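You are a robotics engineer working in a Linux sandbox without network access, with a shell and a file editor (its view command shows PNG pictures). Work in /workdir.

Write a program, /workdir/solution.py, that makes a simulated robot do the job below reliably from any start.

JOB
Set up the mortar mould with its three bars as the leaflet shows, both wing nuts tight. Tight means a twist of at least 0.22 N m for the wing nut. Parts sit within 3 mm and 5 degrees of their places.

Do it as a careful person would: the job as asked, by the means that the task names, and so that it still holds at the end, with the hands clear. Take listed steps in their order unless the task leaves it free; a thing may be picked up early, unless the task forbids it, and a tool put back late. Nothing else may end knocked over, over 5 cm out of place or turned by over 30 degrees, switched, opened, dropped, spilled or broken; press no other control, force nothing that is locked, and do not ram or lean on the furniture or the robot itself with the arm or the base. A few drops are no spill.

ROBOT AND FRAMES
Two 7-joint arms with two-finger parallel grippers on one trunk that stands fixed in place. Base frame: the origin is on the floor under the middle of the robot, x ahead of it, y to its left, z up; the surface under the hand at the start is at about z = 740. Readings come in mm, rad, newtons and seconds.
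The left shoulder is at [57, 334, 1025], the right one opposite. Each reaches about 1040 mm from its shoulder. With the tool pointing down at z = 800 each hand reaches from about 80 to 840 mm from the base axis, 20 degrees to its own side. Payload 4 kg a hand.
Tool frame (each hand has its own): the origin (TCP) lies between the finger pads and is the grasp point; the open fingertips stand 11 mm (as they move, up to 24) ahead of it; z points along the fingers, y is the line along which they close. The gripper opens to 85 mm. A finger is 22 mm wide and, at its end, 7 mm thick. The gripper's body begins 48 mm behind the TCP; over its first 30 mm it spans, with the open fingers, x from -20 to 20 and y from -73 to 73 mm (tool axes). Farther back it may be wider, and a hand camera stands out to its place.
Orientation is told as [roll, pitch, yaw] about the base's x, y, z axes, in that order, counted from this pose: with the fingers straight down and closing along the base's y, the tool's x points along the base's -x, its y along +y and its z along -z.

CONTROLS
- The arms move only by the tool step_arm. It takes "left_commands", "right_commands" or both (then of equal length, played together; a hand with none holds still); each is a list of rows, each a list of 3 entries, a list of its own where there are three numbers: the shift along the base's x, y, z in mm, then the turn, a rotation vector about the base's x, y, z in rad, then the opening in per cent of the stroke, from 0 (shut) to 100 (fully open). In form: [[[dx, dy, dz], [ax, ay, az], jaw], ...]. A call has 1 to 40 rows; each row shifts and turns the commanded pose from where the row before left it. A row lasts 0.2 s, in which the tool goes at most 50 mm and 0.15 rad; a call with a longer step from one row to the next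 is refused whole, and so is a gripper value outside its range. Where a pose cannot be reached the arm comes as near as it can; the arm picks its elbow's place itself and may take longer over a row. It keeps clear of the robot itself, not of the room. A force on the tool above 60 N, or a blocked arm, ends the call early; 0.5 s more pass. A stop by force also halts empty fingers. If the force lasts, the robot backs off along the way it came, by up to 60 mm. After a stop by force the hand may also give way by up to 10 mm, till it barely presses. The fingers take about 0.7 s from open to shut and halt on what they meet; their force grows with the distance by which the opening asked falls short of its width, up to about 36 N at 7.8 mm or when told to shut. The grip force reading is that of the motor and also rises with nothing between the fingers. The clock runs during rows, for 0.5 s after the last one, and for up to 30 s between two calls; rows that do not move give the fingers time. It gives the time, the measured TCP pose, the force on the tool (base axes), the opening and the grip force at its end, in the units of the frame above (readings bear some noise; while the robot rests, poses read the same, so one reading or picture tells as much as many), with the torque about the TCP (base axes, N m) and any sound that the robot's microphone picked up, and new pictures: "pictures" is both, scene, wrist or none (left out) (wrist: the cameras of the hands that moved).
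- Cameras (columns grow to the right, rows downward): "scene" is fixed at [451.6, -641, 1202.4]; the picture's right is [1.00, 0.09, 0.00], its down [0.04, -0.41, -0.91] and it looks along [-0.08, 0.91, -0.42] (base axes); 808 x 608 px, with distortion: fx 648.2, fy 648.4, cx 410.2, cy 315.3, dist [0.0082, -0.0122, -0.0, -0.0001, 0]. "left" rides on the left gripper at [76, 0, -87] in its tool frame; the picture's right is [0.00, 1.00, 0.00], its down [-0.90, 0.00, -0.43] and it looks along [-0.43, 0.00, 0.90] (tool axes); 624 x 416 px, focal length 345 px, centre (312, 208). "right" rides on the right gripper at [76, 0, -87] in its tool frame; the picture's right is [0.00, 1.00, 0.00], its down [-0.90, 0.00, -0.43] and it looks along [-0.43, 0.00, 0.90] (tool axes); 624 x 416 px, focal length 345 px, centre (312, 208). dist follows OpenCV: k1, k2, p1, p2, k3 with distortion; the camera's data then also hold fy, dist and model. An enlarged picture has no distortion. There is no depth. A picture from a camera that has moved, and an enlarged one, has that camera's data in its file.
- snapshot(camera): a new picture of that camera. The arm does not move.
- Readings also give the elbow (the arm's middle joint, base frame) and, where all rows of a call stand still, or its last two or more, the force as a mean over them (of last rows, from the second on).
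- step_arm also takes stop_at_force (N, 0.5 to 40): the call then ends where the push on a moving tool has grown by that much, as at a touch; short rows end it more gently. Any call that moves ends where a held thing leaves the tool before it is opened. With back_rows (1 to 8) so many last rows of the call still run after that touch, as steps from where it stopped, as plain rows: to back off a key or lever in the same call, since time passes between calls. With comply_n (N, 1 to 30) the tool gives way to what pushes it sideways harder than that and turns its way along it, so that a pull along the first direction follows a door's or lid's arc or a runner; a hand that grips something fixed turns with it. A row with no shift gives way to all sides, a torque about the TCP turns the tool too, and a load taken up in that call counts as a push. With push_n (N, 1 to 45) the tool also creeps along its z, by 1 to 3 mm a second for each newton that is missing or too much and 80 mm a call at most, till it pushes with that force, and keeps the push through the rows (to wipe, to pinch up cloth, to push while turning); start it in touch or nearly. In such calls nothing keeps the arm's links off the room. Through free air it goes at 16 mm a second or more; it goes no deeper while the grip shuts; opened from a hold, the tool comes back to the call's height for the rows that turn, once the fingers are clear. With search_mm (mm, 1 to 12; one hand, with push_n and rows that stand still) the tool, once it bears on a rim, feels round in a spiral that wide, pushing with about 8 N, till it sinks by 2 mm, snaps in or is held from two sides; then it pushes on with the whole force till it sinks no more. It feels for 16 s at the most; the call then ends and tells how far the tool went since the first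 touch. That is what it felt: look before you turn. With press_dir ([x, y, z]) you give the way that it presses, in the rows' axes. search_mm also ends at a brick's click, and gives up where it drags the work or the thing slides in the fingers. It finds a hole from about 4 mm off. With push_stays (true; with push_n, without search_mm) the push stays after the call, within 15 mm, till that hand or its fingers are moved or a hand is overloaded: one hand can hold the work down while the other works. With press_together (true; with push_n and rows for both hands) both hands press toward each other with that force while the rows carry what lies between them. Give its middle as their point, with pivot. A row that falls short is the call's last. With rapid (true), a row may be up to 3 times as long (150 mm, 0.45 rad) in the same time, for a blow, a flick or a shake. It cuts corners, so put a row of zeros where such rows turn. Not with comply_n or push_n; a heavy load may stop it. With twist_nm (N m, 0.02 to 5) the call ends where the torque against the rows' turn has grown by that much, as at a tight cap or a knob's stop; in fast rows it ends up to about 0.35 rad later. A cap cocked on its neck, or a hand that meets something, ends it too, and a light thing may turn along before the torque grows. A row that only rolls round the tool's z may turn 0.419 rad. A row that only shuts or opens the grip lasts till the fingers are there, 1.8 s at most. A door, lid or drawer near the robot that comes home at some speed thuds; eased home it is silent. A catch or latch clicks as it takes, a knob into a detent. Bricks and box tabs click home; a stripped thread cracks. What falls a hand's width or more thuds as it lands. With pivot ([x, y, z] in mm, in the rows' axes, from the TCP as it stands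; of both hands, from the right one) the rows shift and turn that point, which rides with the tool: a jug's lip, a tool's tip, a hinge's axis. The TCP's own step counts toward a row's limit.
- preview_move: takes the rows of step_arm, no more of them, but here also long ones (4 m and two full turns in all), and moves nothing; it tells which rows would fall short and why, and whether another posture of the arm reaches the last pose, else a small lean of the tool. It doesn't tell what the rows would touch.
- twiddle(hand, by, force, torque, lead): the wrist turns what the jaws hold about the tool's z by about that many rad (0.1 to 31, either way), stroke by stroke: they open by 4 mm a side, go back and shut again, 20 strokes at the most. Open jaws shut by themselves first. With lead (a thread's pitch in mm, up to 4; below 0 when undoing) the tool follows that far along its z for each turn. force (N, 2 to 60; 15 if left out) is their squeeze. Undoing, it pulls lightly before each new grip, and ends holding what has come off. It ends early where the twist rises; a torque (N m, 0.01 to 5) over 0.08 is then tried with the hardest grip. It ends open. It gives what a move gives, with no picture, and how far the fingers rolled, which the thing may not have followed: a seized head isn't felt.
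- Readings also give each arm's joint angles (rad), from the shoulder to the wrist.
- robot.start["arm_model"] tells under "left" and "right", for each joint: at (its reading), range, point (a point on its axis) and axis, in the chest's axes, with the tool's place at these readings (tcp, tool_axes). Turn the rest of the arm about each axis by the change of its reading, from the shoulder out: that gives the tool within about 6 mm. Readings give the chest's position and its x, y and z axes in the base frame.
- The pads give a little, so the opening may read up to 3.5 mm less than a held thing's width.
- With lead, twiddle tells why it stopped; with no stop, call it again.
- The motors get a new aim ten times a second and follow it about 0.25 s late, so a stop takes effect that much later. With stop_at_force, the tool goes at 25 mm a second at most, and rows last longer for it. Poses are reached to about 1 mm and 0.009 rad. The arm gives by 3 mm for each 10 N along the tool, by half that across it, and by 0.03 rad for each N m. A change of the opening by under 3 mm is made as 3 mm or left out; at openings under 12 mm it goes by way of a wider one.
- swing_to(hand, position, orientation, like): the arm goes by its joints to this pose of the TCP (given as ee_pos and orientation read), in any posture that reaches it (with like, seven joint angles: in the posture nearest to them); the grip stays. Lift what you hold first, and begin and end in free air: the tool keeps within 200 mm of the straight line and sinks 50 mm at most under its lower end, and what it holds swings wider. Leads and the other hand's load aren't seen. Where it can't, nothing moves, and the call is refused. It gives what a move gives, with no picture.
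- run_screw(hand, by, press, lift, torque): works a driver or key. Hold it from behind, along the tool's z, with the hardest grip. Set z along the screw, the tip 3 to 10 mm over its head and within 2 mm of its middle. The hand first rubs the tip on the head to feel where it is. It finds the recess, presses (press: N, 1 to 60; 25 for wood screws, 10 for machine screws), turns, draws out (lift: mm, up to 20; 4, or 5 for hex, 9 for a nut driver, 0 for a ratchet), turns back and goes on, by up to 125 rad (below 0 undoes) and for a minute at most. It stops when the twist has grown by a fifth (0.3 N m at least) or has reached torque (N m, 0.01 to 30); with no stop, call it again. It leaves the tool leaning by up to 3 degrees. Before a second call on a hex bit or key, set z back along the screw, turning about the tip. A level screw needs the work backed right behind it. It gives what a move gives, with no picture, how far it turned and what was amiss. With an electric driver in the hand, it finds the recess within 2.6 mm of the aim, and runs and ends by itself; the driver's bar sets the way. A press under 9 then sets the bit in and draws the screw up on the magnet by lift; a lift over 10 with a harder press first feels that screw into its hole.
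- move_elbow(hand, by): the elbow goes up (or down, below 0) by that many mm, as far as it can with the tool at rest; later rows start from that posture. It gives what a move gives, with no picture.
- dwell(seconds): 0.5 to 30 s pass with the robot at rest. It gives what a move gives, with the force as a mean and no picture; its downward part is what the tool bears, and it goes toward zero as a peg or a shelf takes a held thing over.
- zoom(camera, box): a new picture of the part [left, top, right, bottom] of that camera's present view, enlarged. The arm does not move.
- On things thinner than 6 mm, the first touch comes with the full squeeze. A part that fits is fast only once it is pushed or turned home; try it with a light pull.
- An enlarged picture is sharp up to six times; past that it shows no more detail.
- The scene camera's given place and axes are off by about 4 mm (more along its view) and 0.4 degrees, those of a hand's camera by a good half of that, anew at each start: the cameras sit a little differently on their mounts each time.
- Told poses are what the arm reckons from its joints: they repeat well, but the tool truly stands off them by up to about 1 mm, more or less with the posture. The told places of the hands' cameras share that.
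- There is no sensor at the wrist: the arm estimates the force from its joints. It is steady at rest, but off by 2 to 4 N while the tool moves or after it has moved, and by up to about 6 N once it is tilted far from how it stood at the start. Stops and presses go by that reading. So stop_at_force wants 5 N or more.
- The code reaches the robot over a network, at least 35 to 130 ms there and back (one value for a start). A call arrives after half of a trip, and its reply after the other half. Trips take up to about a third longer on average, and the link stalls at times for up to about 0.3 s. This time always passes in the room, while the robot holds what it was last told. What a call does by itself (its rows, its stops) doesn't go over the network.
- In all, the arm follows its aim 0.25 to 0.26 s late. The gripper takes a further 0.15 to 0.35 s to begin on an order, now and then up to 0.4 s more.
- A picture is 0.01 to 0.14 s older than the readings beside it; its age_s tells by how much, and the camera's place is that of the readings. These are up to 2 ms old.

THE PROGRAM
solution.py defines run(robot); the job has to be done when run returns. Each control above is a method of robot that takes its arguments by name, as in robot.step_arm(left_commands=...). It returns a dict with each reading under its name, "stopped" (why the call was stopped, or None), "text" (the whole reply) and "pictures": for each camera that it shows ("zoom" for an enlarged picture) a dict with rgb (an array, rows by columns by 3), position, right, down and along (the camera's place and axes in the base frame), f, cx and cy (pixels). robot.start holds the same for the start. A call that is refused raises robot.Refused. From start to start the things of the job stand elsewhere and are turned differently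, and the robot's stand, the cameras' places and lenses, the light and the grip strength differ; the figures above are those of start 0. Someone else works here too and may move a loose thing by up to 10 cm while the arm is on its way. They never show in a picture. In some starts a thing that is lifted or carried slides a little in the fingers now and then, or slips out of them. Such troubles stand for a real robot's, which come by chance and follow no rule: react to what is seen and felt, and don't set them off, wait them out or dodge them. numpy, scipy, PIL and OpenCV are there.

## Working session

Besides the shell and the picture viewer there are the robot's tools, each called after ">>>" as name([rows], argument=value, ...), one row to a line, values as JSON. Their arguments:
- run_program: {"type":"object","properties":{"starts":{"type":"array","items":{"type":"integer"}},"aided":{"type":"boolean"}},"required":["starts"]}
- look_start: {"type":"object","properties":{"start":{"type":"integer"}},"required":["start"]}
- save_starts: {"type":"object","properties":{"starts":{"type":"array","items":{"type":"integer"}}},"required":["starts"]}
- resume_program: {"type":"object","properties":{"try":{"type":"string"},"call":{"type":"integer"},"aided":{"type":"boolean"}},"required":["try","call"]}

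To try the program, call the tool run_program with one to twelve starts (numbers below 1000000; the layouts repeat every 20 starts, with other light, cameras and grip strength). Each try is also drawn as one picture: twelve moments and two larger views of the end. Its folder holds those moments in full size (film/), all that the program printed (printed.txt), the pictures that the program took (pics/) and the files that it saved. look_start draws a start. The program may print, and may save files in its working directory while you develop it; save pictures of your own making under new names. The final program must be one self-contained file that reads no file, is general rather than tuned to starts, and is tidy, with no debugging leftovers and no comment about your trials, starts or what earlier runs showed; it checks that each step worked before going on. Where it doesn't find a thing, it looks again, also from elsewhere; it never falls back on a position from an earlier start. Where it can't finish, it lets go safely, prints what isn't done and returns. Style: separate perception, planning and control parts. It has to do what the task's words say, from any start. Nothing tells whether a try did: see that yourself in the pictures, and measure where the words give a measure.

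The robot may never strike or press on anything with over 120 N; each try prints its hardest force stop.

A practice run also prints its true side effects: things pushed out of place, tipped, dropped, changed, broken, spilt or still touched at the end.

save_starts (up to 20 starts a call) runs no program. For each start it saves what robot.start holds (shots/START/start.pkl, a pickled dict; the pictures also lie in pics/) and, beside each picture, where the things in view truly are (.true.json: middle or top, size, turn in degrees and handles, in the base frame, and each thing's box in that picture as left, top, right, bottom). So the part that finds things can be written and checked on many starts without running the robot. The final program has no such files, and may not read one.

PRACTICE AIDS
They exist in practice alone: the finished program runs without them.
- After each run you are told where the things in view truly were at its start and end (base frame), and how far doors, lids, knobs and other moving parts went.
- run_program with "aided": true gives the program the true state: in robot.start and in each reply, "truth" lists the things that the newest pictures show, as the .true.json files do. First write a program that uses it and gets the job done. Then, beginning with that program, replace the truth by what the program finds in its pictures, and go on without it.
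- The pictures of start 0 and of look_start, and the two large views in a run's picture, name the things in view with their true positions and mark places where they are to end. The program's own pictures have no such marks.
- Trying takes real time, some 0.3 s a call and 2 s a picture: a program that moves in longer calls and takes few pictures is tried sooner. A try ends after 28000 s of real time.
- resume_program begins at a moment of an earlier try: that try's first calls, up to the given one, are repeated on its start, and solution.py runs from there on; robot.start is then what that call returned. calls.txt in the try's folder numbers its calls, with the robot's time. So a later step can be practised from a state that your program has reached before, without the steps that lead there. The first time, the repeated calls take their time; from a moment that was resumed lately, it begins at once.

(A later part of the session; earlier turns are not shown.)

```bash
cd /workdir && cat src/50_planning.py
```

```text
# ======================================================================================
# Planning: reach, clearance, routes and grips
# ======================================================================================

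DOWN = pose(axes=np.diag([-1.0, 1.0, -1.0]))


def raised(frame, height):
    return shift(z=height) @ frame


class Reach:
    """Where an arm's wrist can go, with the elbow up and leaning a little outward."""

    UPPER_ARM, FOREARM, HAND = 420.8, 314.4, 309.5
    LEAN = 10 * DEG

    def __init__(self, start, side):
        self.model = start["arm_model"][side]
        self.chest = pose(start["chest position"], np.array(start["chest axes"]).T)
        self.shoulder = apply(self.chest, np.mean(self.model["point"][1:2], axis=0))
        self.sign = 1 if side == "left" else -1
        self.leftmost = abs(self.shoulder[1])
        self.troubles = []

    def wrist(self, tool):
        """The wrist's distance from the shoulder, its bend and the axis that it bends about."""
        way = tool[:3, 3] - self.HAND * tool[:3, 2] - self.shoulder
        span, ahead = np.linalg.norm(way), unit(way)
        up = unit(Z - ahead * ahead[2])
        outward = np.cos(self.LEAN) * up + self.sign * np.sin(self.LEAN) * np.cross(up, ahead)
        cosine = np.clip((self.UPPER_ARM ** 2 + span ** 2 - self.FOREARM ** 2)
                         / (2 * self.UPPER_ARM * span), -1, 1)
        elbow = self.UPPER_ARM * (cosine * ahead + np.sqrt(1 - cosine ** 2) * outward)
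        forearm = unit(way - elbow)
        return span, np.arccos(forearm @ tool[:3, 2]), unit(np.cross(forearm, tool[:3, 2]))

    def roll(self, tool):
        """The last joint's angle about the tool's z; it cannot pass through half a turn."""
        hinge = self.wrist(tool)[2]
        return np.arctan2(-hinge @ tool[:3, 0], -hinge @ tool[:3, 1])

    def sag(self, tool, elbow):
        """How much higher the elbow could stand with the tool where it is."""
        ahead = unit(tool[:3, 3] - self.HAND * tool[:3, 2] - self.shoulder)
        spoke = elbow - self.shoulder - ahead * ((elbow - self.shoulder) @ ahead)
        return np.linalg.norm(spoke) * np.linalg.norm(ahead[:2]) - spoke[2]

    def strain(self, tool):
        """0 for an easy pose, 1 at the edge of what the arm can do; more where it has had trouble."""
        span, bend, _ = self.wrist(tool)
        across = max(-self.sign * (tool[1, 3] - back * tool[1, 2]) for back in (0, self.HAND))
        troubles = sum(distance(tool, other) < 80 and angle_between(tool, other) < 0.3 for other in self.troubles)
        return 0.4 * troubles + max(0.0, (span - 640) / 85, (320 - span) / 65, (bend - 1.7) / 0.3, (0.7 - bend) / 0.45,
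                                    (abs(self.roll(tool)) - 2.5) / 0.75, (across - 210) / 150)

    def path(self, start, goal, joint):
        """Poses on the way, turning the way round that the last joint allows."""
        first = self.roll(start)
        first = self.sign * joint + wrap(first - self.sign * joint)
        last = self.roll(goal)
        tilt = np.cross(start[:3, 2], goal[:3, 2])
        tilt = unit(tilt) * np.arctan2(np.linalg.norm(tilt), start[:3, 2] @ goal[:3, 2])
        count = 2 + int(distance(start, goal) / 60 + (abs(last - first) + np.linalg.norm(tilt)) / 0.3)
        poses = []
        for part in np.arange(1, count + 1) / count:
            tool = turn(part * tilt) @ start
            tool[:3, 3] = start[:3, 3] + part * (goal[:3, 3] - start[:3, 3])
            poses.append(tool @ turn((first + part * (last - first) - self.roll(tool)) * Z))
        return poses

    def eased(self, tool):
        """The pose, moved sideways as far as it takes to bring it well within reach."""
        tool = shift(y=min(0.0, self.leftmost - tool[1, 3])) @ tool
        way = tool[:3, 3] - self.HAND * tool[:3, 2] - self.shoulder
        span = np.clip(np.linalg.norm(way), 300.0, 712.0)
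        outward = np.sqrt(max(span ** 2 - way[2] ** 2, 0.0)) - np.linalg.norm(way[:2])
        return pose(outward * unit(way * (1, 1, 0))) @ tool


@lru_cache(maxsize=None)
def hand_solids(opening):
    """The hand's bodies, each with the berth that it is to be given."""
    return ([(solid, 0.0) for solid in finger_solids(opening)]
            + [(solid, 5.0) for solid in WRIST_SOLIDS])


class Room:
    """The free room above the table and short of its left end, between the given things."""

    def __init__(self, things, table=-np.inf, left_end=np.inf, spots=None):
        self.table, self.left_end, self.spots = table, left_end, spots
        self.points = np.vstack([thing.skin() for thing in things] + [(0, 0, 0)])
        self.big = [solid for thing in things for solid in thing.solids()
                    if np.ptp(solid.corners, axis=0)[:2].min() > 40]

    def clearance(self, tool, opening, load=()):
        """How far the hand, with its load (solids in the tool frame), is from touching anything."""
        bodies = hand_solids(round(opening)) + [(solid, 0.0) for solid in load]
        points = apply(inverse(tool), self.points[np.abs(self.points - tool[:3, 3]).max(axis=1) < 260])
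        corners = apply(tool, np.vstack([solid.corners for solid, _ in bodies]))
        berths = np.concatenate([[berth] * len(solid.corners) for solid, berth in bodies])
        least = min(60.0, (corners[:, 2] - self.table - berths).min(), self.left_end - corners[:, 1].max(),
                    *((big.gap(corners) - berths).min() for big in self.big))
        for solid, berth in bodies:
            low, high = solid.corners.min(axis=0) - 30, solid.corners.max(axis=0) + 30
            near = points[np.all((points > low) & (points < high), axis=1)]
            least = min(least, solid.gap(near).min(initial=60.0) - berth)
        return least

    def overhead(self, tool):
        """How far the tool has to rise to have its fingers well above all that is near them."""
        near = np.linalg.norm((self.points - tool[:3, 3])[:, :2], axis=1) < 45
        return 30.0 + self.points[near, 2].max(initial=tool[2, 3]) - tool[2, 3]

    def resting_places(self, shape, rest, near):
        """Poses in which a shape can be left on one of the handiest of the bare spots."""
        spots = self.spots
        gaps = np.array([np.linalg.norm((self.points - spot)[:, :2], axis=1).min() for spot in spots])
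        cost = (np.linalg.norm(spots - near, axis=1) / 300 + np.maximum(110 - gaps, 0) / 20
                + np.linalg.norm((spots[:, :2] - (450, 50)) / (150, 400), axis=1) ** 2)
        frames = []
        for _ in range(6):
            spot = spots[np.argmin(cost)]
            cost += 2 * np.exp(-np.sum((spots - spot) ** 2, axis=1) / 70 ** 2)
            frames += [level(*spot, yaw * DEG) @ rest for yaw in range(0, 360, 30)]
        return [frame for frame in frames
                if min(solid.gap(self.points).min() for solid in shape.solids_at(frame)) > 20]


def in_steps(poses, step=25.0):
    """The poses with others between them."""
    result = []
    for start, goal in zip(poses, poses[1:]):
        count = 1 + int(max(distance(start, goal), 140 * angle_between(start, goal)) / step)
        for part in np.arange(1, count + 1) / count:
            result.append(pose(place_of(start) + part * (place_of(goal) - place_of(start)),
                               (turn(part * turn_between(start, goal)) @ start)[:3, :3]))
    return result


def route(reach, start, goal, joint, room, opening, load=()):
    """Up, across and down, as low as leaves everything a good berth. None if there is no such way."""
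    for height in min(start[2, 3], goal[2, 3]) + np.array([0, 15, 30, 50, 75, 100, 130, 170, 220, 280, 340]):
        first, last = (reach.eased(raised(end, max(0.0, height - end[2, 3]))) for end in (start, goal))
        across = [first] + [reach.eased(tool) for tool in reach.path(first, last, joint)]
        if all(room.clearance(tool, opening, load) > 12 for tool in in_steps(across)):
            return [raised(start, min(20.0, first[2, 3] - start[2, 3])), *across,
                    raised(goal, min(20.0, last[2, 3] - goal[2, 3])), goal]
    return None


@dataclass
class Grip:
    """hold is the tool's pose in the thing's frame; the jaws come at the opening. In a grip that is
    not firm the thing may pivot, and so is not to be turned over."""
    hold: np.ndarray
    width: float
    opening: float
    cost: float
    firm: bool = True

    @property
    def release(self):
        return self.width + 8.0


def pinch(centre, yaw, tilt, width, floor):
    """The tool round the centre, closing across the yaw, leaning by the tilt about the line that
    it closes along, and as deep as brings the pads' lowest corner to the height floor."""
    tool = level(*centre, yaw) @ DOWN @ turn(tilt * Y)
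    corner = centre[2] + fingertip(width) * tool[2, 2] - 11.0 * abs(tool[2, 0])
    return tool @ shift(z=(floor - corner) / tool[2, 2])


def top_grips(width, height, floor, yaws, offsets=(0,), tilts=(0, 10, 20, 30), spare=16.0):
    return [Grip(pinch((side * offset, 0, height), yaw * DEG, lean * tilt * DEG, width, floor),
                 width, width + spare, offset / 40 + tilt / 25)
            for yaw in yaws for offset in offsets for side in ((-1, 1) if offset else (1,))
            for tilt in tilts for lean in ((-1, 1) if tilt else (1,))]


GRIPS = {
    WALL: top_grips(12.0, 28, 15, (0, 180), (0, 20, 40)),
    DIVIDER: top_grips(8.0, 34, 27, (90, 270), tilts=(0, 10, 20)),
    FRAME: top_grips(56.0, 10, 4, (0, 180), (0, 20, 40)),
    GUIDE: top_grips(18.0, 8, 3, (0, 180), (0, 20, 40)),
    NUT: top_grips(2 * BOSS_RADIUS, 8, 3, (0, 180), tilts=(0,), spare=14.0),
    **dict.fromkeys(BARS, top_grips(17.0, 68, 61, range(0, 360, 30), tilts=(0, 15, 30))),
}

# Where else a part can be pinched: a point between the pads, the way they close and its width there.
PINCHES = {
    WALL: [((x, 0, 20), *across) for x in (0, -30, 30) for across in ((Y, 12.0), (Z, 40.0))],
    DIVIDER: [((0, 0, 26), Y, 46.7), ((0, 0, 32), X, 7.7)]
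    + [((0, 6 * side, 20), Z, 39.8) for side in (-1, 1)] + [((0, 16 * side, 20), X, 7.7) for side in (-1, 1)],
    FRAME: [((x, 0, 8), Y, 56.0) for x in (0, -40, 40)]
    + [((0, 24.5 * side, 8), *across) for side in (-1, 1) for across in ((Y, 7.0), (Z, 16.0))],
    GUIDE: [((x, 0, 6), *across) for x in (0, -30, 30, -65, 65) for across in ((Y, 18.0), (Z, 12.0))],
    NUT: [((0, 0, 19.5), X, 39.6), ((0, 0, 6), Y, 2 * BOSS_RADIUS), ((0, 0, 9), Z, 19.5)],
    **dict.fromkeys(BARS, [((0, 0, 67), turn(angle * DEG * Z)[:3, 0], 17.0) for angle in range(0, 180, 30)]),
}
LEANS = (0, -15, 15, -30, 30, -40, 40, -45, 45, -50, 50, -58, 58)

# The ways to leave a part on the table; a regrip in each of them leads on to an earlier one.
RESTS = {
    WALL: [pose(), on_end(WALL), LYING_WALL, LYING_WALL @ turn(np.pi * Z)],
    DIVIDER: [pose(), LYING_DIVIDER],
    FRAME: [pose(), on_end(FRAME), shift(0, 8, 28) @ ON_SIDE],
    GUIDE: [pose(), on_end(GUIDE), LYING_GUIDE],
    NUT: [pose(), LYING_NUT],
    **dict.fromkeys(BARS, [LYING_BAR]),
}


def free_grips(thing, spare=12.0):
    """Grips on a thing however it lies, with the pads' low corner round the pinch's point and as
    deep as stays above the thing's underside."""
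    grips, skin, own = [], thing.skin(), Room([thing])
    for (contact, axis, width), side in itertools.product(PINCHES[thing.shape], (-1, 1)):
        point, closing = apply(thing.frame, contact), side * thing.frame[:3, :3] @ axis
        if abs(closing[2]) > 0.7:
            continue
        ahead = unit(closing * closing[2] - Z)
        floor = skin[np.linalg.norm((skin - point)[:, :2], axis=1) < width / 2 + 14, 2].min() + 1.4
        tips = np.vstack([solid.corners for opening in (width, width + spare) for solid in finger_solids(opening)])
        for lean in LEANS:
            tool = pose(point, np.column_stack([np.cross(closing, ahead), closing, ahead])) @ turn(lean * DEG * Y)
            tool = tool @ shift(x=np.sign(tool[2, 0]) * min(6.0, abs(lean) / 5), z=-fingertip(width))
            depth = min(8.0, (floor - apply(tool, tips)[:, 2].min()) / tool[2, 2])
            tool = tool @ shift(z=depth)
            if depth > -2.0 and own.clearance(tool, width + spare) > 1.0:
                cost = 0.5 + np.linalg.norm(contact[:2]) / 15 + max(0.0, 3.0 - depth) / 6
                grips.append(Grip(inverse(thing.frame) @ tool, width, width + spare, cost, contact[0] == 0))
    return grips


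@dataclass
class Transfer:
    """Which hand takes which thing, seen as lying in the frame, with which grip, and to which of
    the poses that it may end in: the goal's index, the pose itself and the height of entry."""
    thing: Thing
    frame: np.ndarray
    side: str
    grip: Grip
    cost: float
    goal: int = None
    end: np.ndarray = None
    entry: float = None


def plan_transfer(reaches, thing, goals, room, entry, building):
    """The easiest way to take the thing up and to set it down from entry above one of the goals."""
    def strain(side, frame, grip, height):
        tool = frame @ grip.hold
        height = max(height, apply(frame, shape.skin)[:, 2].max() + 30 - tool[2, 3])
        most = max(reaches[side].strain(raised(tool, up)) for up in (0, height))
        return 2 * most ** 2 if most < 1 else np.inf

    def cramp(tool, grip, wide):
        """What it costs that the hand has little room; without end if it has none."""
        least = min(room.clearance(raised(tool, up), opening)
                    for up, opening in ((0, grip.width), (0, wide), (20, wide)))
        return max(0.0, 2.4 - least) if least > 0.8 else np.inf

    takes, shape = [], thing.shape
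    for frame in likenesses(shape, thing.frame) if goals else ():
        free = free_grips(Thing(shape, frame)) if shape in BARS or not building else []
        for grip in GRIPS[shape] + free:
            tool = frame @ grip.hold
            leans = 1 + np.array([tool[2, 2], (goals[0] @ grip.hold)[2, 2]])
            if leans.max() < 0.52 and (grip.firm or frame[2, :3] @ goals[0][2, :3] > 0.7):
                cost = grip.cost + 3 * leans @ leans + cramp(tool, grip, grip.opening)
                takes += [Transfer(thing, frame, side, grip, cost + strain(side, frame, grip, thing.lift()))
                          for side in reaches]
    best, least = None, np.inf
    for take in sorted(takes, key=lambda take: take.cost):
        for index, goal in enumerate(goals):
            if take.cost >= least:
                return best
            cost = take.cost + strain(take.side, goal, take.grip, entry)
            if cost < least:
                cost += cramp(goal @ take.grip.hold, take.grip, take.grip.release)
            if cost < least:
                best, least = replace(take, cost=cost, goal=index, end=goal, entry=entry), cost
    return best


def plan_drag(reaches, thing, room):
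    """Which hand can press on the thing with shut fingers, from where, and the shift that draws
    it farthest into the open. None if there is no such way."""
    def gap(move):
        return min(solid.gap(room.points - move).min() for solid in thing.solids())

    def free(side, tool, move):
        return all(reaches[side].strain(tool) < 0.9 and room.clearance(tool, 0) > 1.5
                   for tool in (raised(tool, 20), tool, pose(move / 2) @ tool, pose(move) @ tool))

    moves = [length * turn(angle * DEG * Z)[:3, 0] for length in (40, 80) for angle in range(0, 360, 20)]
    moves = [move for move in moves if min(gap(part * move) for part in (0.1, 0.3, 0.6, 1)) > min(gap(0), 1) - 1
             and np.linalg.norm(room.spots - thing.middle() - move, axis=1).min() < 120]
    skin = thing.skin()
    for move in sorted(moves, key=lambda move: np.linalg.norm(move) / 20 - min(gap(move), 50))[:8]:
        for lean, (contact, _, _) in itertools.product((0, -20, 20), PINCHES[thing.shape][:4]):
            point = apply(thing.frame, contact)
            near = np.linalg.norm((skin - point)[:, :2], axis=1)
            top = skin[near < near.min() + 10, 2].max()
            for yaw, side in itertools.product(range(0, 360, 30), reaches):
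                tool = pinch(point, yaw * DEG, lean * DEG, 0, top)
                if free(side, tool, move):
                    return side, tool, move
    return None


CLEAR_OF_WINGS = 48.0


def plan_strokes(reach, room, tool):
    """The tool, turned about its z to where it has most ease and room for half a turn onward."""
    def trouble(start):
        least = min(room.clearance(raised(start, 4) @ turn(angle * Z), CLEAR_OF_WINGS)
                    for angle in np.linspace(0, np.pi, 7))
        off = abs(reach.roll(start) + np.pi / 2)
        return off + max(0.0, 6.0 - least) + 100 * (off > 1.1)
    return min((tool @ turn(angle * DEG * Z) for angle in range(0, 360, 10)), key=trouble)


@dataclass
class Step:
    """One part to build in. Its seats, in the base's frame, are all equally right; the marks are
    the parts that show where they are. It meets the mould at entry above its seat, and may be let
    go once it is depth further in."""
    title: str
    shape: Shape
    seats: list
    marks: tuple
    entry: float
    depth: float


def seats_at(x, z, ways=2):
    return [level(x, 0, z, way * 2 * np.pi / ways) for way in range(ways)]


STEPS = (
    [Step("a wall on its pins", WALL, [level(0, y, PLATE_TOP, yaw)], (BASE,), 12, 12)
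     for y, yaw in ((PIN_Y, np.pi), (-PIN_Y, 0))]
    + [Step("a divider in its grooves", DIVIDER, seats_at(x, PLATE_TOP), (WALL,), 40, 18) for x in GROOVES]
    + [Step("the hopper frame", FRAME, seats_at(0, WALL_TOP), (BASE, WALL), 44, 44),
       Step("the bar guide", GUIDE, seats_at(0, FRAME_TOP), (BASE, FRAME), 28, 28)]
    + [Step("a wing nut on its stud", NUT, seats_at(x, GUIDE_TOP, 12), (BASE, FRAME, GUIDE), 16, 7)
       for x in (-STUD_X, STUD_X)]
    + [Step(f"the {shape.name} in its hole", shape, seats_at(x, GUIDE_TOP - COLLAR_LOW, 12), (GUIDE,), 58, 40)
       for shape, x in zip((BLACK_BAR, YELLOW_BAR, BLACK_BAR), BAR_HOLES)])
```

```bash
cd /workdir && cat src/60_arm.py src/90_main.py
```

```text
# ======================================================================================
# Control: one arm with its gripper and camera
# ======================================================================================

ROW_SHIFT, ROW_TURN, ROLL_TURN, MOST_ROWS = 40.0, 0.14, 0.4, 40
USUAL_POSTURE = [0.0, 0.4, 0.0, 1.5, 0.0, 1.3, 0.0]


class Setback(Exception):
    """A step did not work out; it may be tried again. tries is how many of the step's this uses up."""

    def __init__(self, reason, tries=1):
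        super().__init__(reason)
        self.tries = tries


class Arm:
    def __init__(self, robot, side):
        self.robot, self.side = robot, side
        self.reach = Reach(robot.start, side)
        self.read(robot.start)
        self.aim, self.jaw = self.tool, 100.0
        self.load = self.grip = self.hold = self.origin = None
        picture = robot.start["pictures"][side]
        axes = np.column_stack([picture[key] for key in ("right", "down", "along")])
        told = pose(picture["position"], Rotation.from_matrix(axes).as_matrix())
        self.camera = Camera(inverse(self.tool) @ told)

    def read(self, reply):
        value = lambda name: reply[f"{self.side}_{name}"]
        axes = Rotation.from_euler("xyz", value("orientation")).as_matrix()
        self.tool = pose(value("ee_pos"), axes) @ DOWN
        self.joints, self.elbow = np.array(value("joint angles")), np.array(value("elbow"))
        self.force, self.moment = np.array(value("ft_force")), np.array(value("moment"))
        self.opening, self.squeeze = value("opening"), value("finger_force")
        self.stopped, self.text = reply["stopped"], reply["text"]

    def call(self, control, **arguments):
        try:
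            self.read(getattr(self.robot, control)(**arguments))
        except self.robot.Refused as refusal:
            raise Setback(f"the {self.side} arm refused: {refusal}") from None

    def swing(self, goal):
        """Goes by the joints, and ends with the elbow up."""
        angles = Rotation.from_matrix((goal @ inverse(DOWN))[:3, :3]).as_euler("xyz")
        self.call("swing_to", hand=self.side, position=place_of(goal).tolist(), orientation=angles.tolist(),
                  like=USUAL_POSTURE)
        self.aim = self.tool

    def keep_elbow_up(self):
        """The elbow drifts outward as the arm works, and would come near what stands beside it."""
        sag = self.reach.sag(self.tool, self.elbow)
        if sag > 20:
            self.call("move_elbow", hand=self.side, by=float(sag - 3))

    def rows(self, poses, pace=ROW_SHIFT, swing=ROW_TURN):
        rows, last = [], self.aim
        for goal in poses:
            move, spin = goal[:3, 3] - last[:3, 3], turn_between(last, goal)
            count = max(1, int(np.ceil(max(np.linalg.norm(move) / pace,
                                           np.linalg.norm(spin) / swing) - 1e-6)))
            rows += [[(move / count).tolist(), (spin / count).tolist(), self.jaw]] * count
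            last = goal
        return rows

    def play(self, rows, **options):
        """Runs the rows. Tells whether they ran to their end, and not to a touch or twist asked for."""
        for first in range(0, len(rows), MOST_ROWS):
            part = rows[first:first + MOST_ROWS]
            self.call("step_arm", **{f"{self.side}_commands": part}, **options)
            short, dropped = "out of reach" in self.text, self.load and not self.holding()
            if short:
                self.reach.troubles.append(self.tool)
            if self.stopped or short or dropped:
                self.aim = self.tool
                if dropped or short or not {"stop_at_force", "twist_nm", "search_mm"} & set(options):
                    reason = f"the {self.load.name} slipped out" if dropped else self.stopped or "out of reach"
                    raise Setback(f"the {self.side} arm stopped: {reason}")
                return False
            for move, spin, _ in part:
                self.aim = pose(self.aim[:3, 3] + move, (turn(spin) @ self.aim)[:3, :3])
        return True

    def can_follow(self, poses):
        """Whether the arm could go through the poses from where it is; nothing moves."""
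        rows = self.rows(poses[::-1 - len(poses) // MOST_ROWS][::-1], np.inf, np.pi)
        with suppress(self.robot.Refused):
            return "fall short" not in self.robot.preview_move(**{f"{self.side}_commands": rows})["text"]
        return True

    def holding(self):
        return abs(self.opening - self.grip.width + 1.0) < 4.0 and "left the tool" not in (self.stopped or "")

    def move(self, *poses, pace=ROW_SHIFT, swing=ROW_TURN, **options):
        """Goes through the poses and waits at the last one until the arm has settled."""
        return self.play(self.rows([*poses, poses[-1], poses[-1]], pace, swing), **options)

    def trim(self, goal):
        """Moves until the measured pose is as near to the goal as the arm's steps allow."""
        for _ in range(3):
            if (np.abs(goal[:3, 3] - self.tool[:3, 3]).max() < 0.6
                    and np.abs(turn_between(self.tool, goal)).max() < 0.006):
                break
            self.aim = self.tool
            self.move(goal, pace=10)

    def rest(self, rows=2, **options):
        return self.play([[[0, 0, 0], [0, 0, 0], self.jaw]] * rows, **options)

    def feel_in(self, radius):
        """Feels for the hole round the spot where the load bears, and lowers it in."""
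        self.rest(3, push_n=8, search_mm=radius, press_dir=[0, 0, -1])
        self.aim = self.tool

    def set_jaws(self, opening):
        self.jaw = float(np.clip(100 * opening / FULL_OPENING, 0, 100))

    def work_jaws(self, opening):
        self.set_jaws(opening)
        self.rest(3)

    def roll(self, angle, pace=ROLL_TURN, **options):
        """Turns about the tool's z, clockwise as seen from behind."""
        count = int(np.ceil(abs(angle) / pace))
        return self.play([[[0, 0, 0], (self.aim[:3, 2] * angle / count).tolist(), self.jaw]] * count, **options)

    def view(self, picture):
        return View(picture, self.tool, self.camera, self.opening)

    def look(self):
        return self.view(self.robot.snapshot(camera=self.side)["pictures"][self.side])


def run(robot):
    job = Job(robot)
    tasks = job.tasks()
    while tasks and job.carry_out(*tasks[0]):
        tasks.pop(0)
    job.withdraw()
    print("Not done: " + "; ".join(title for title, _ in tasks) if tasks else "The mould is set up.")
```

```bash
cd /workdir && cat src/70_job.py
```

```text
# ======================================================================================
# Control: the job
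# ======================================================================================

STATIONS = {
    "left": [(400, 100, 90), (400, 310, 90), (400, 520, 90), (570, 560, 270), (570, 350, 270),
             (570, 140, 270)],
    "right": [(400, -330, 90), (400, -110, 90), (570, -70, 270), (570, -280, 270)],
}
ROUNDS = [(0, 0, 0), (70, -90, 90), (0, -50, -90)]
SURVEY_HEIGHT = 1040.0
PARKED = {side: level(420, y, SURVEY_HEIGHT, np.pi) @ DOWN for side, y in (("left", 520), ("right", -460))}
TRIES = 10
RUN_DOWN, TIGHT = 9.2 * np.pi, 0.38
PROBES = [(0, 0), (0, 0), (1, 0), (-1, 0), (0, 1), (0, -1)]


class Job:
    def __init__(self, robot):
        self.arms = {side: Arm(robot, side) for side in ("left", "right")}
        self.reaches = {side: arm.reach for side, arm in self.arms.items()}
        self.bench = Bench()
        self.measurer = None

    # ---- moving about

    def room(self, *without):
        bench = self.bench
        things = [thing for thing in bench.things + bench.lost if thing.frame is not None and thing not in without]
        return Room(things, bench.table, bench.left_edge + 40, bench.spots)

    def travel(self, arm, goal):
        """Takes the hand to the goal, with the other one out of its way."""
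        for other in self.arms.values():
            parked = other.reach.eased(PARKED[other.side])
            if other is not arm and distance(other.aim, parked) > 50:
                self.go(other, parked)
        self.go(arm, goal)

    def go(self, arm, goal):
        load = arm.load.shape.solids_at(inverse(arm.hold)) if arm.load else ()
        opening = max(arm.opening, arm.jaw * FULL_OPENING / 100)
        poses = route(arm.reach, arm.aim, goal, arm.joints[6], self.room(arm.load), opening, load)
        if poses is None:
            raise Setback(f"the {arm.side} arm has no free way")
        for stage in np.array_split(poses, 1 + len(poses) // 12):
            arm.move(*stage)
            arm.keep_elbow_up()

    def hover(self, arm, tool, height):
        """Takes the open hand to the lowest free pose that is at least height above the given one."""
        room = self.room()
        for up in range(height, 400, 15):
            goal = arm.reach.eased(raised(tool, up))
            if room.clearance(goal, FULL_OPENING) > 14:
                arm.set_jaws(FULL_OPENING)
                return self.travel(arm, goal)
        raise Setback(f"the {arm.side} hand has no room")

    # ---- finding things

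    def survey(self, dx=0, dy=0, dyaw=0):
        """Pictures of the whole table from above."""
        views = []
        for side, stations in STATIONS.items():
            arm = self.arms[side]
            arm.set_jaws(FULL_OPENING)
            own = []
            for x, y, yaw in stations:
                self.travel(arm, arm.reach.eased(level(x + dx, y + dy, SURVEY_HEIGHT, (yaw + dyaw) * DEG) @ DOWN))
                own.append(arm.look())
                if not len(self.bench.spots):
                    arm.camera.wood = wood_colour(own)
                    self.bench.note_edge(own[-1])
                    for reach in self.reaches.values():
                        reach.leftmost = self.bench.left_edge - 110
            if not len(self.bench.spots):
                mount_from_pads(own)
            views += own
        return views

    def look_round(self, place):
        """Pictures of the table round a place, from three sides."""
        tools = [level(*place[:2], self.bench.table, yaw * DEG) @ DOWN for yaw in range(0, 360, 30)]
        arm = min(self.arms.values(), key=lambda arm: np.linalg.norm(place - arm.reach.shoulder))
        views = []
        for roll in (-2.0, 0.0, 2.0):
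            self.hover(arm, min(tools, key=lambda tool: abs(arm.reach.roll(raised(tool, 190)) - roll)), 190)
            views.append(arm.look())
        return views

    def find(self, shapes):
        """Looks for what is lost, first where it was, until no thing of these shapes is missing."""
        bench = self.bench
        for thing in list(bench.lost):
            if thing in bench.lost and thing.frame is not None:
                place = thing.middle()
                bench.revise(self.look_round(place), (place[:2] - 160, place[:2] + 160))
        for offsets in ROUNDS:
            if not any(thing.shape in shapes for thing in bench.lost):
                return
            views = self.survey(*offsets)
            if not len(bench.spots):
                bench.map_table(views)
            bench.revise(views, WORK_AREA)
        for thing in bench.lost:
            if thing.shape in shapes:
                raise Setback(f"the {thing.name} is not to be seen", TRIES // 2)

    def measure_mould(self, view, marks, spread=NEARBY):
        if not self.bench.follow_mould(marks, view, spread):
            raise Setback("the mould is not where it was")

    def measure_hold(self, arm, view):
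        if not self.bench.follow_load(arm.load, arm.tool @ inverse(arm.hold), view):
            raise Setback(f"the {arm.load.name} is not seen between the fingers")
        arm.hold = inverse(arm.load.frame) @ arm.tool

    # ---- taking up and setting down

    def plan(self, things, goals, entry, building):
        plans = [plan_transfer(self.reaches, thing, goals, self.room(thing), entry, building) for thing in things]
        return min(filter(None, plans), key=lambda plan: plan.cost, default=None)

    def rehearse(self, arm, plan):
        """Makes sure, before anything is gripped, that the arm can go the whole way."""
        start, end = plan.frame @ plan.grip.hold, plan.end @ plan.grip.hold
        way = [raised(start, plan.thing.lift()), raised(end, plan.entry)]
        across = route(arm.reach, *way, arm.joints[6], self.room(plan.thing), plan.grip.width,
                       plan.thing.shape.solids_at(inverse(plan.grip.hold)))
        if across is None or not arm.can_follow([start, way[0], *across, end]):
            arm.reach.troubles.append(end)
            raise Setback(f"the {arm.side} arm cannot go that way with the {plan.thing.name}")

    def pick(self, plan):
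        """Takes a thing up. Until it is held, the grip counts as a trouble, so that the next try prefers another."""
        arm, thing, grip = self.arms[plan.side], plan.thing, plan.grip
        thing.frame = plan.frame
        arm.reach.troubles.append(thing.frame @ grip.hold)
        self.hover(arm, thing.frame @ grip.hold, 70)
        self.rehearse(arm, plan)
        for height in (Room([thing]).overhead(thing.frame @ grip.hold), 0):
            if (not self.bench.follow(thing, arm.look()) or angle_between(plan.frame, thing.frame) > 0.45
                    or self.room(thing).clearance(thing.frame @ grip.hold, grip.opening) < -1.0):
                arm.reach.troubles.pop()
                raise Setback(f"the {thing.name} is not where it was")
            arm.grip = grip
            arm.set_jaws(grip.opening)
            if not arm.move(raised(thing.frame @ grip.hold, height), pace=5, stop_at_force=10):
                self.bench.forget(thing)
                raise Setback(f"the hand met something on its way down to the {thing.name}")
        arm.work_jaws(0)
        if not arm.holding():
            self.bench.forget(thing)
            raise Setback(f"the fingers missed the {thing.name}")
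        arm.reach.troubles.pop()
        lift = thing.lift()
        off_centre = (inverse(arm.tool) @ thing.frame @ grip.hold)[1, 3]
        arm.load, arm.origin = thing, Thing(thing.shape, thing.frame, thing.holder, thing.seat)
        arm.hold = inverse(thing.frame) @ arm.tool @ shift(y=off_centre)
        thing.holder = thing.seat = None
        arm.move(raised(arm.aim, lift), pace=8)

    def let_go(self, arm):
        """Opens the fingers and draws them up and away."""
        arm.load = None
        arm.work_jaws(arm.grip.release)
        arm.move(raised(arm.aim, self.room().overhead(arm.aim)), pace=15)
        arm.set_jaws(FULL_OPENING)
        arm.move(arm.reach.eased(raised(arm.aim, 40)))

    def set_down(self, arm, goal):
        """Leaves the load as goal (a Thing) says."""
        entry = goal.lift()
        self.travel(arm, raised(goal.frame, entry + 5) @ arm.hold)
        for height in (entry - 8, 0):
            self.bench.follow_load(arm.load, arm.tool @ inverse(arm.hold), arm.look())
            arm.hold = inverse(arm.load.frame) @ arm.tool
            if not arm.move(raised(goal.frame, height) @ arm.hold, pace=2, stop_at_force=7):
                break
        if goal.holder and (arm.tool - goal.frame @ arm.hold)[2, 3] > 5:
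            arm.feel_in(4)
        self.bench.put(arm.load, goal.frame, goal.holder, goal.seat)
        self.let_go(arm)

    def drag(self, thing):
        """Draws a thing that cannot be gripped into the open, by pressing on it with shut fingers."""
        plan = plan_drag(self.reaches, thing, self.room(thing))
        if plan is None:
            self.bench.forget(thing)
            raise Setback(f"the {thing.name} cannot be gripped where it lies")
        side, tool, move = plan
        arm = self.arms[side]
        self.hover(arm, tool, 50)
        self.bench.forget(thing)
        arm.work_jaws(0)
        arm.move(raised(tool, 10), pace=5, stop_at_force=10)
        arm.move(raised(arm.aim, -14), pace=2, stop_at_force=6)
        arm.move(pose(move) @ arm.aim, pace=5, push_n=10, press_dir=[0, 0, -1])
        thing.frame, arm.aim = pose(move) @ thing.frame, arm.tool
        arm.move(raised(arm.aim, 30))

    def next_move(self, things, ladder):
        """A transfer of one of the things to a place on the ladder's last rung from which the first
        can be reached, rung by rung. A rung is its places and the height of entry over them."""
        places, entry = ladder[-1]
        while plan := self.plan(things, places, entry, len(ladder) == 1):
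            if len(ladder) == 1 or any(self.next_move([Thing(plan.thing.shape, plan.end)], ladder[:rungs])
                                       for rungs in range(1, len(ladder))):
                return plan
            places.pop(plan.goal)
        return None

    def rearrange(self, things, seats):
        """Moves one of the things so that it is a step nearer to the seats (the ladder's first rung)."""
        shape, ladder = things[0].shape, [seats]
        for rest in RESTS[shape]:
            places = self.room().resting_places(shape, rest, things[0].middle())
            ladder.append((places, 20))
            if plan := self.next_move(things, ladder):
                self.pick(plan)
                return self.set_down(self.arms[plan.side], Thing(shape, plan.end))
        self.drag(things[0])

    def free_hands(self):
        """Puts back what is still held, draws the hands up and parks them."""
        for arm in self.arms.values():
            if arm.load and arm.holding():
                self.set_down(arm, arm.origin)
            if arm.load:
                arm.load.frame = arm.tool @ inverse(arm.hold)
                self.bench.forget(arm.load)
            if arm.jaw < 100:
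                self.let_go(arm)
            if arm.aim[2, 3] < SURVEY_HEIGHT - 40:
                with suppress(Setback):
                    arm.move(arm.reach.eased(raised(arm.aim, SURVEY_HEIGHT - arm.aim[2, 3])))
        for side in ("right", "left"):
            arm = self.arms[side]
            with suppress(Setback):
                arm.swing(arm.reach.eased(PARKED[side]))

    # ---- building in

    def fetch(self, step):
        """Picks up a part for the step so that it can be built in; gives the arm and the seat."""
        bench = self.bench
        for _ in range(6):
            self.find((BASE, step.shape))
            parts = bench.next_up(step.shape)
            goals = [raised(bench.base.frame @ seat, step.entry - step.depth) for seat in step.seats]
            if plan := self.plan(parts, goals, step.depth + 20, True):
                arm = self.arms[plan.side]
                if self.measurer is not arm:
                    self.hover(arm, plan.end @ plan.grip.hold, 70)
                    self.measure_mould(arm.look(), KIT)
                    self.measurer = arm
                self.pick(plan)
                return arm, step.seats[plan.goal]
            self.rearrange(parts, (goals, step.depth + 20))
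        raise Setback(f"no hand can bring the {step.shape.name} to its place")

    def insert(self, arm, step, seat):
        """Lowers the load into the seat, as far as the fingers have room to go along."""
        def above(height, probe=(0, 0)):
            return raised(self.bench.base.frame @ shift(*probe) @ seat, height) @ arm.hold

        def height():
            return arm.tool[2, 3] - above(0)[2, 3]

        arm.load.holder, arm.load.seat = self.bench.base, seat
        self.travel(arm, above(step.entry + 18))
        room, low = self.room(arm.load), step.entry - step.depth
        while low > 0 and room.clearance(above(low - 1), arm.grip.release) > 2.5:
            low -= 1
        for probe in PROBES:
            for _ in range(2):
                view = arm.look()
                self.measure_hold(arm, view)
                self.measure_mould(view, step.marks, NEARBY / 2)
                arm.trim(above(step.entry + 3, probe))
            arm.aim = above(step.entry + 3, probe)
            arm.move(above(low or -2, probe), pace=2, stop_at_force=8)
            if height() > step.entry - 4:
                arm.feel_in(2)
            short, beyond = step.entry - 4 > height() > step.entry - step.depth + 3, low and height() < low - 1
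            if short or beyond:
                arm.move(raised(arm.aim, low - height()), pace=2, stop_at_force=20)
            if height() < step.entry - step.depth + 3:
                return
            arm.move(above(step.entry + 4, probe), pace=5)
        raise Setback(f"the {step.shape.name} does not go in")

    def inspect(self, part, marks):
        """How far the part stands above its seat."""
        arm = self.measurer
        if distance(arm.aim, part.frame) > 200:
            self.hover(arm, max((part.frame @ grip.hold for grip in GRIPS[part.shape] if not grip.cost),
                                key=lambda tool: -abs(arm.reach.roll(tool))), 70)
        view = arm.look()
        self.measure_mould(view, marks)
        height = self.bench.above_seat(part, view)
        if height is None:
            raise Setback(f"the {part.name} is not in its place")
        return height

    def build_in(self, step):
        bench = self.bench
        self.find((BASE, step.shape))
        part, placed = bench.seated(step.shape, step.seats[0]), False
        if part is None:
            arm, seat = self.fetch(step)
            part, placed = arm.load, True
            self.insert(arm, step, seat)
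            bench.put(part, bench.base.frame @ seat, bench.base, seat)
            self.let_go(arm)
        height = self.inspect(part, step.marks)
        if height > (step.entry - step.depth + 3 if part.shape is NUT else 6):
            bench.put(part, part.frame)
            raise Setback(f"the {part.name} stands {height:.0f} mm above its seat")
        if part.shape is NUT and placed:
            self.screw(self.measurer, part, RUN_DOWN, np.pi)

    def screw(self, arm, nut, angle, piece):
        """Turns a nut on by its boss, a piece at a time, until it is tight or the angle is done.

        The twist is what the hand feels at the end of a piece, less what it feels once it is open.
        """
        arm.grip = GRIPS[NUT][0]
        aligned = raised(self.bench.base.frame @ nut.seat, 1) @ arm.grip.hold
        start = plan_strokes(arm.reach, self.room(nut), aligned)
        stroke, turned, twist = (yaw_of(start) - yaw_of(aligned)) % np.pi, 0.0, 0.0
        self.hover(arm, start @ turn(stroke * Z), 40)
        arm.set_jaws(CLEAR_OF_WINGS)
        if not arm.move(start @ turn(stroke * Z), pace=5, stop_at_force=10):
            raise Setback("the hand met something on its way down to the wing nut")
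        while turned < angle and twist < TIGHT:
            if stroke > np.pi - 0.2:
                arm.roll(-np.pi)
                arm.keep_elbow_up()
                stroke -= np.pi
                arm.trim(start @ turn(stroke * Z))
            arm.work_jaws(0)
            if not arm.holding():
                raise Setback("the fingers missed the wing nut")
            before, push = yaw_of(arm.aim), {"push_n": 5} if piece > 1 and turned < np.pi else {}
            if not arm.roll(min(piece, np.pi - stroke), piece / 16, twist_nm=TIGHT - 0.03, **push):
                arm.roll(0.05)
            step = wrap(before - yaw_of(arm.aim) - 1) + 1
            twist = arm.moment[2]
            arm.work_jaws(CLEAR_OF_WINGS)
            twist -= arm.moment[2]
            stroke, turned = stroke + step, turned + step
        self.let_go(arm)
        return twist

    def tighten(self):
        """Both nuts are nearly down by now; one tightened alone would lever the far end up."""
        self.find((BASE, NUT))
        nuts = sorted(self.bench.mould((NUT,)), key=lambda nut: distance(nut.frame, self.measurer.aim))
        for nut in nuts + nuts[:1]:
            self.inspect(nut, (BASE, FRAME, GUIDE))
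            if self.screw(self.measurer, nut, 2 * RUN_DOWN, np.pi / 4) < TIGHT:
                raise Setback("a wing nut does not come tight")
        for nut in nuts:
            if self.inspect(nut, (BASE, FRAME, GUIDE)) > 3:
                raise Setback("a wing nut is stuck above the guide")

    # ---- the whole job

    def tasks(self):
        tasks = [(step.title, partial(self.build_in, step)) for step in STEPS]
        tasks.insert(-len(BAR_HOLES), ("both wing nuts tight", self.tighten))
        return tasks

    def carry_out(self, title, task):
        tries = 0
        while tries < TRIES:
            try:
                if tries or not self.bench.things:
                    self.free_hands()
                task()
                return True
            except Setback as setback:
                print(f"Setback with {title}: {setback}.")
                tries += setback.tries
        return False

    def withdraw(self):
        for _ in range(3):
            try:
                return self.free_hands()
            except Setback as setback:
                print(f"Setback with clearing the hands: {setback}.")
```

```bash
cd /workdir && cat dev/t_find.py dev/find_all; grep -n "def dump_bench" -A14 dev/harness.py; grep -n "def load_bench" -A18 dev/load.py; cat /tmp/g.py; cat build devsol
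```

```text
exec(open('/workdir/dev/load.py').read())
NAME={'wall':'grooved wall','divider':'brass divider','hopper frame':'red hopper frame','bar guide':'blue bar guide','wing nut':'wing nut','black bar':'black collared bar','yellow bar':'yellow collared bar'}
def cases():
    for f in sorted(_g.glob('/workdir/runs/0[23][0-9]_*/revise*.pkl')):
        d=pickle.load(open(f,'rb'));b=d['bench']
        if len(b['things'])-b['n']!=1 or not d.get('truth') or len(d['views'])!=3:continue
        b=load_bench(b);l=b.lost[0]
        if l.name not in NAME:continue
        T=[np.array(t['centre']) for t in d['truth'] if t['name']==NAME[l.name]]
        T=[c for c in T if all(np.linalg.norm(c-k.middle())>8 for k in b.things if k.shape is l.shape)]
        if len(T)==1:yield f.split('/')[3][:3]+'_start'+f.split('start')[1].split('/')[0]+':'+f.split('revise')[1][:-4],T[0].tolist()
if __name__=='__main__':
    if sys.argv[1]=='list':
        C=list(cases());json.dump(C,open('/workdir/dev/cases.json','w'));print(len(C));sys.exit()
    C=json.load(open('/workdir/dev/cases.json'));k,m=map(int,sys.argv[1].split('/'))
    if sys.argv[2:]:C=[c for c in C if c[0] in sys.argv[2:]]
    _accept=Bench.accept;got={}
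    def accept(self,s,views,*a):
        s=list(s);so=self.solids();s2=[(m*colour_match(x,views,so),x) for m,x in s];_accept(self,s,views,*a);got.setdefault('s',[]).extend(s2)
    Bench.accept=accept
    for a,T in C[k::m]:
        r,n=a.split(':');d=pickle.load(open(f'/workdir/runs/{r}/revise{n}.pkl','rb'));got.clear()
        b=load_bench(d['bench']);b.random=np.random.default_rng(int(os.environ.get('SEED',0)));Vs=[unpack(v) for v in d['views']];l=b.lost[0];t=time.time();p0=l.middle()
        b.revise(Vs,d['area']);S=got['s']
        true=max([m for m,x in S if np.linalg.norm(x.middle()-T)<5],default=0);false=max([m for m,x in S if np.linalg.norm(x.middle()-T)>12],default=0)
        err=np.linalg.norm(l.middle()-T) if l in b.things else -1
        print(a,l.name.replace(' ','_'),'OK' if 0<=err<4 else 'BAD','err %.1f true %.2f false %.2f off %.0f z %.0f t %.0f'%(err,true,false,np.abs(p0-T)[:2].max(),T[2],time.time()-t),flush=True)
#!/bin/bash
cd /workdir; export OMP_NUM_THREADS=1 OPENBLAS_NUM_THREADS=1; python3 dev/t_find.py 0/2 "$@" > /tmp/f0.txt & python3 dev/t_find.py 1/2 "$@" > /tmp/f1.txt; wait; cat /tmp/f0.txt /tmp/f1.txt | sort > /tmp/f.txt
grep BAD /tmp/f.txt; awk '{n[$2]++; t[$2]+=$NF; if($3=="OK"){if(!($2 in lo)||$7<lo[$2])lo[$2]=$7; s[$2]+=$7;k[$2]++}; if($9>f[$2])f[$2]=$9} END{for(x in n)printf "%s n%d lowtrue %.2f meantrue %.2f highfalse %.2f t%.0f\n",x,n[x],lo[x],s[x]/k[x],f[x],t[x]/n[x]}' /tmp/f.txt
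38:def load_bench(d):
39-    b=Bench();b.table,b.spots,b.left_edge=d['table'],d['spots'],d.get('edge',600);T=[Thing(SHAPES[n],f,None,s) for n,f,h,s in d['things']]
40-    for t,x in zip(T,d['things']):t.holder=None if x[2] is None else T[x[2]]
41-    b.top=table_top(b.spots) if len(b.spots) else None
42-    b.things,b.lost=T[:d['n']],T[d['n']:];b.base=[t for t in T if t.shape is BASE][0];return b
43-def load_dbg(path):
44-    d=pickle.load(open(path,'rb'));v=d['view']
45-    if v['rgb'] is None:v['rgb']=cv2.imdecode(v['png'],1)
46-    d['view']=unpack(v);d['others']=[Solid(c,p.astype(float)) for c,p in d['others']];return d
47-def plan_map(b,path='/tmp/a.png',extra=(),s=1.0,area=((150,-450),(1000,750))):
48-    (x0,y0),(x1,y1)=area;im=np.full((int((x1-x0)*s),int((y1-y0)*s),3),255,np.uint8)
49-    px=lambda p:np.round(np.column_stack([(y1-p[:,1])*s,(x1-p[:,0])*s])).astype(np.int32)
50-    for p in px(b.spots):cv2.circle(im,tuple(p),1,(0,160,0),-1)
51-    for t in b.things:
52-        for so in t.solids():cv2.polylines(im,[cv2.convexHull(px(so.corners))],True,(0,0,0),1)
53-    for so in extra:cv2.polylines(im,[cv2.convexHull(px(so.corners))],True,(0,0,255),1)
54-    if path:cv2.imwrite(path,im)
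55-    return im
56-def offline_job(ck):
exec(open('/workdir/dev/load.py').read())
ims=[]
for a in sys.argv[1:]:
    r,n=a.split(':');d=pickle.load(open(f'/workdir/runs/{r}/revise{n}.pkl','rb'));b=load_bench(d['bench']);Vs=[unpack(v) for v in d['views']]
    so=b.solids();cl=[Clues(v,b.things,so) for v in Vs];g=Ground(cl,so,740,d['area'],b.is_open);sh=(g.grid.shape[0]-90,g.grid.shape[1]-90)
    o=g.odds.reshape(sh);print(a,o.max(),o.mean(),b.spots.min(0),b.spots.max(0),b.left_edge)
    im=cv2.applyColorMap(np.uint8(255*np.sqrt(o/.0301)),cv2.COLORMAP_JET)[::-1];ims.append(cv2.resize(im,(480,480),interpolation=cv2.INTER_NEAREST))
mont('/tmp/a.png',ims,3,480)
#!/bin/bash
cd /workdir; cat src/*.py > solution.py; python3 -m pyflakes solution.py 2>/dev/null; wc -l solution.py
#!/bin/bash
cd /workdir; printf "exec(open('/workdir/dev/harness.py').read())\ndef run(robot):\n    %s\n" "${1:-dev_run(robot)}" > solution.py; cat solution.py
```

```bash
cd /workdir && cat /tmp/crop.py; grep -n "dump_bench" -B1 -A6 dev/load.py | head -30; python3 - <<'E'
import pickle
d=pickle.load(open('/workdir/runs/029_start5/revise4.pkl','rb'))
print([t for t in d['truth'] if t['name']=='wing nut'], d['area'])
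E
python3 /tmp/g.py 029_start5:4 029_start19:31 029_start2:19 029_start3:4 029_start2:8 029_start19:27
```

```text
exec(open('/workdir/dev/load.py').read())
C=dict(json.load(open('/workdir/dev/cases.json')));rows=[]
for a in sys.argv[1:]:
    r,n=a.split(':');d=pickle.load(open(f'/workdir/runs/{r}/revise{n}.pkl','rb'));Vs=[unpack(v) for v in d['views']];T=np.array(C[a]);row=[]
    print(a,[(t['centre'],t.get('size'),t.get('turn')) for t in d['truth'] if np.allclose(t['centre'],T)])
    for v in Vs:
        p=v.pixels(T[None])[0];im=cv2.getRectSubPix(v.rgb.astype(np.uint8)[:,:,::-1].copy(),(110,110),(float(np.clip(p[0],0,623)),float(np.clip(p[1],0,415))));row.append(cv2.resize(im,None,fx=2.2,fy=2.2,interpolation=cv2.INTER_CUBIC))
    rows.append(np.hstack(row))
if len(rows)%2:rows.append(rows[0]*0)
cv2.imwrite('/tmp/a.png',np.vstack([np.hstack(rows[i:i+2]) for i in range(0,len(rows),2)]))
34-SHAPES={s.name:s for s in(BASE,WALL,FRAME,GUIDE,NUT,DIVIDER,BLACK_BAR,YELLOW_BAR,RACK,HOLDER,LEAFLET)}
35:def dump_bench(b):
36-    T=b.things+b.lost
37-    return dict(table=b.table,spots=b.spots,edge=b.left_edge,n=len(b.things),things=[(t.name,t.frame,T.index(t.holder) if t.holder else None,t.seat) for t in T])
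38-def load_bench(d):
39-    b=Bench();b.table,b.spots,b.left_edge=d['table'],d['spots'],d.get('edge',600);T=[Thing(SHAPES[n],f,None,s) for n,f,h,s in d['things']]
40-    for t,x in zip(T,d['things']):t.holder=None if x[2] is None else T[x[2]]
41-    b.top=table_top(b.spots) if len(b.spots) else None
[{'name': 'wing nut', 'centre': [279.0, -218.0, 748.0], 'size': [40.0, 17.0, 21.0], 'yaw': -94.0, 'tilt': 90, 'foot_top_z': [740.0, 757.0]}, {'name': 'wing nut', 'centre': [396.0, -20.0, 747.0], 'size': [40.0, 17.0, 21.0], 'yaw': -51.0, 'tilt': 123, 'foot_top_z': [735.0, 760.0]}] (array([ 209.02635097, -146.3155898 ]), array([529.02635097, 173.6844102 ]))
029_start5:4 0.0301 0.010176709628954398 [ 270. -420.  740.] [900. 570. 740.] 635.0
029_start19:31 0.0301 0.008451670877789955 [ 330. -420.  740.] [900. 540. 740.] 590.0
029_start2:19 0.0301 0.008523196797635385 [ 270. -420.  740.] [900. 570. 740.] 630.0
029_start3:4 0.0301 0.010884705564639899 [ 420. -420.  740.] [900. 510. 740.] 575.0
029_start2:8 0.0301 0.009085420596301727 [ 270. -420.  740.] [900. 570. 740.] 630.0
029_start19:27 0.0301 0.00939643493734406 [ 330. -420.  740.] [900. 540. 740.] 590.0
```

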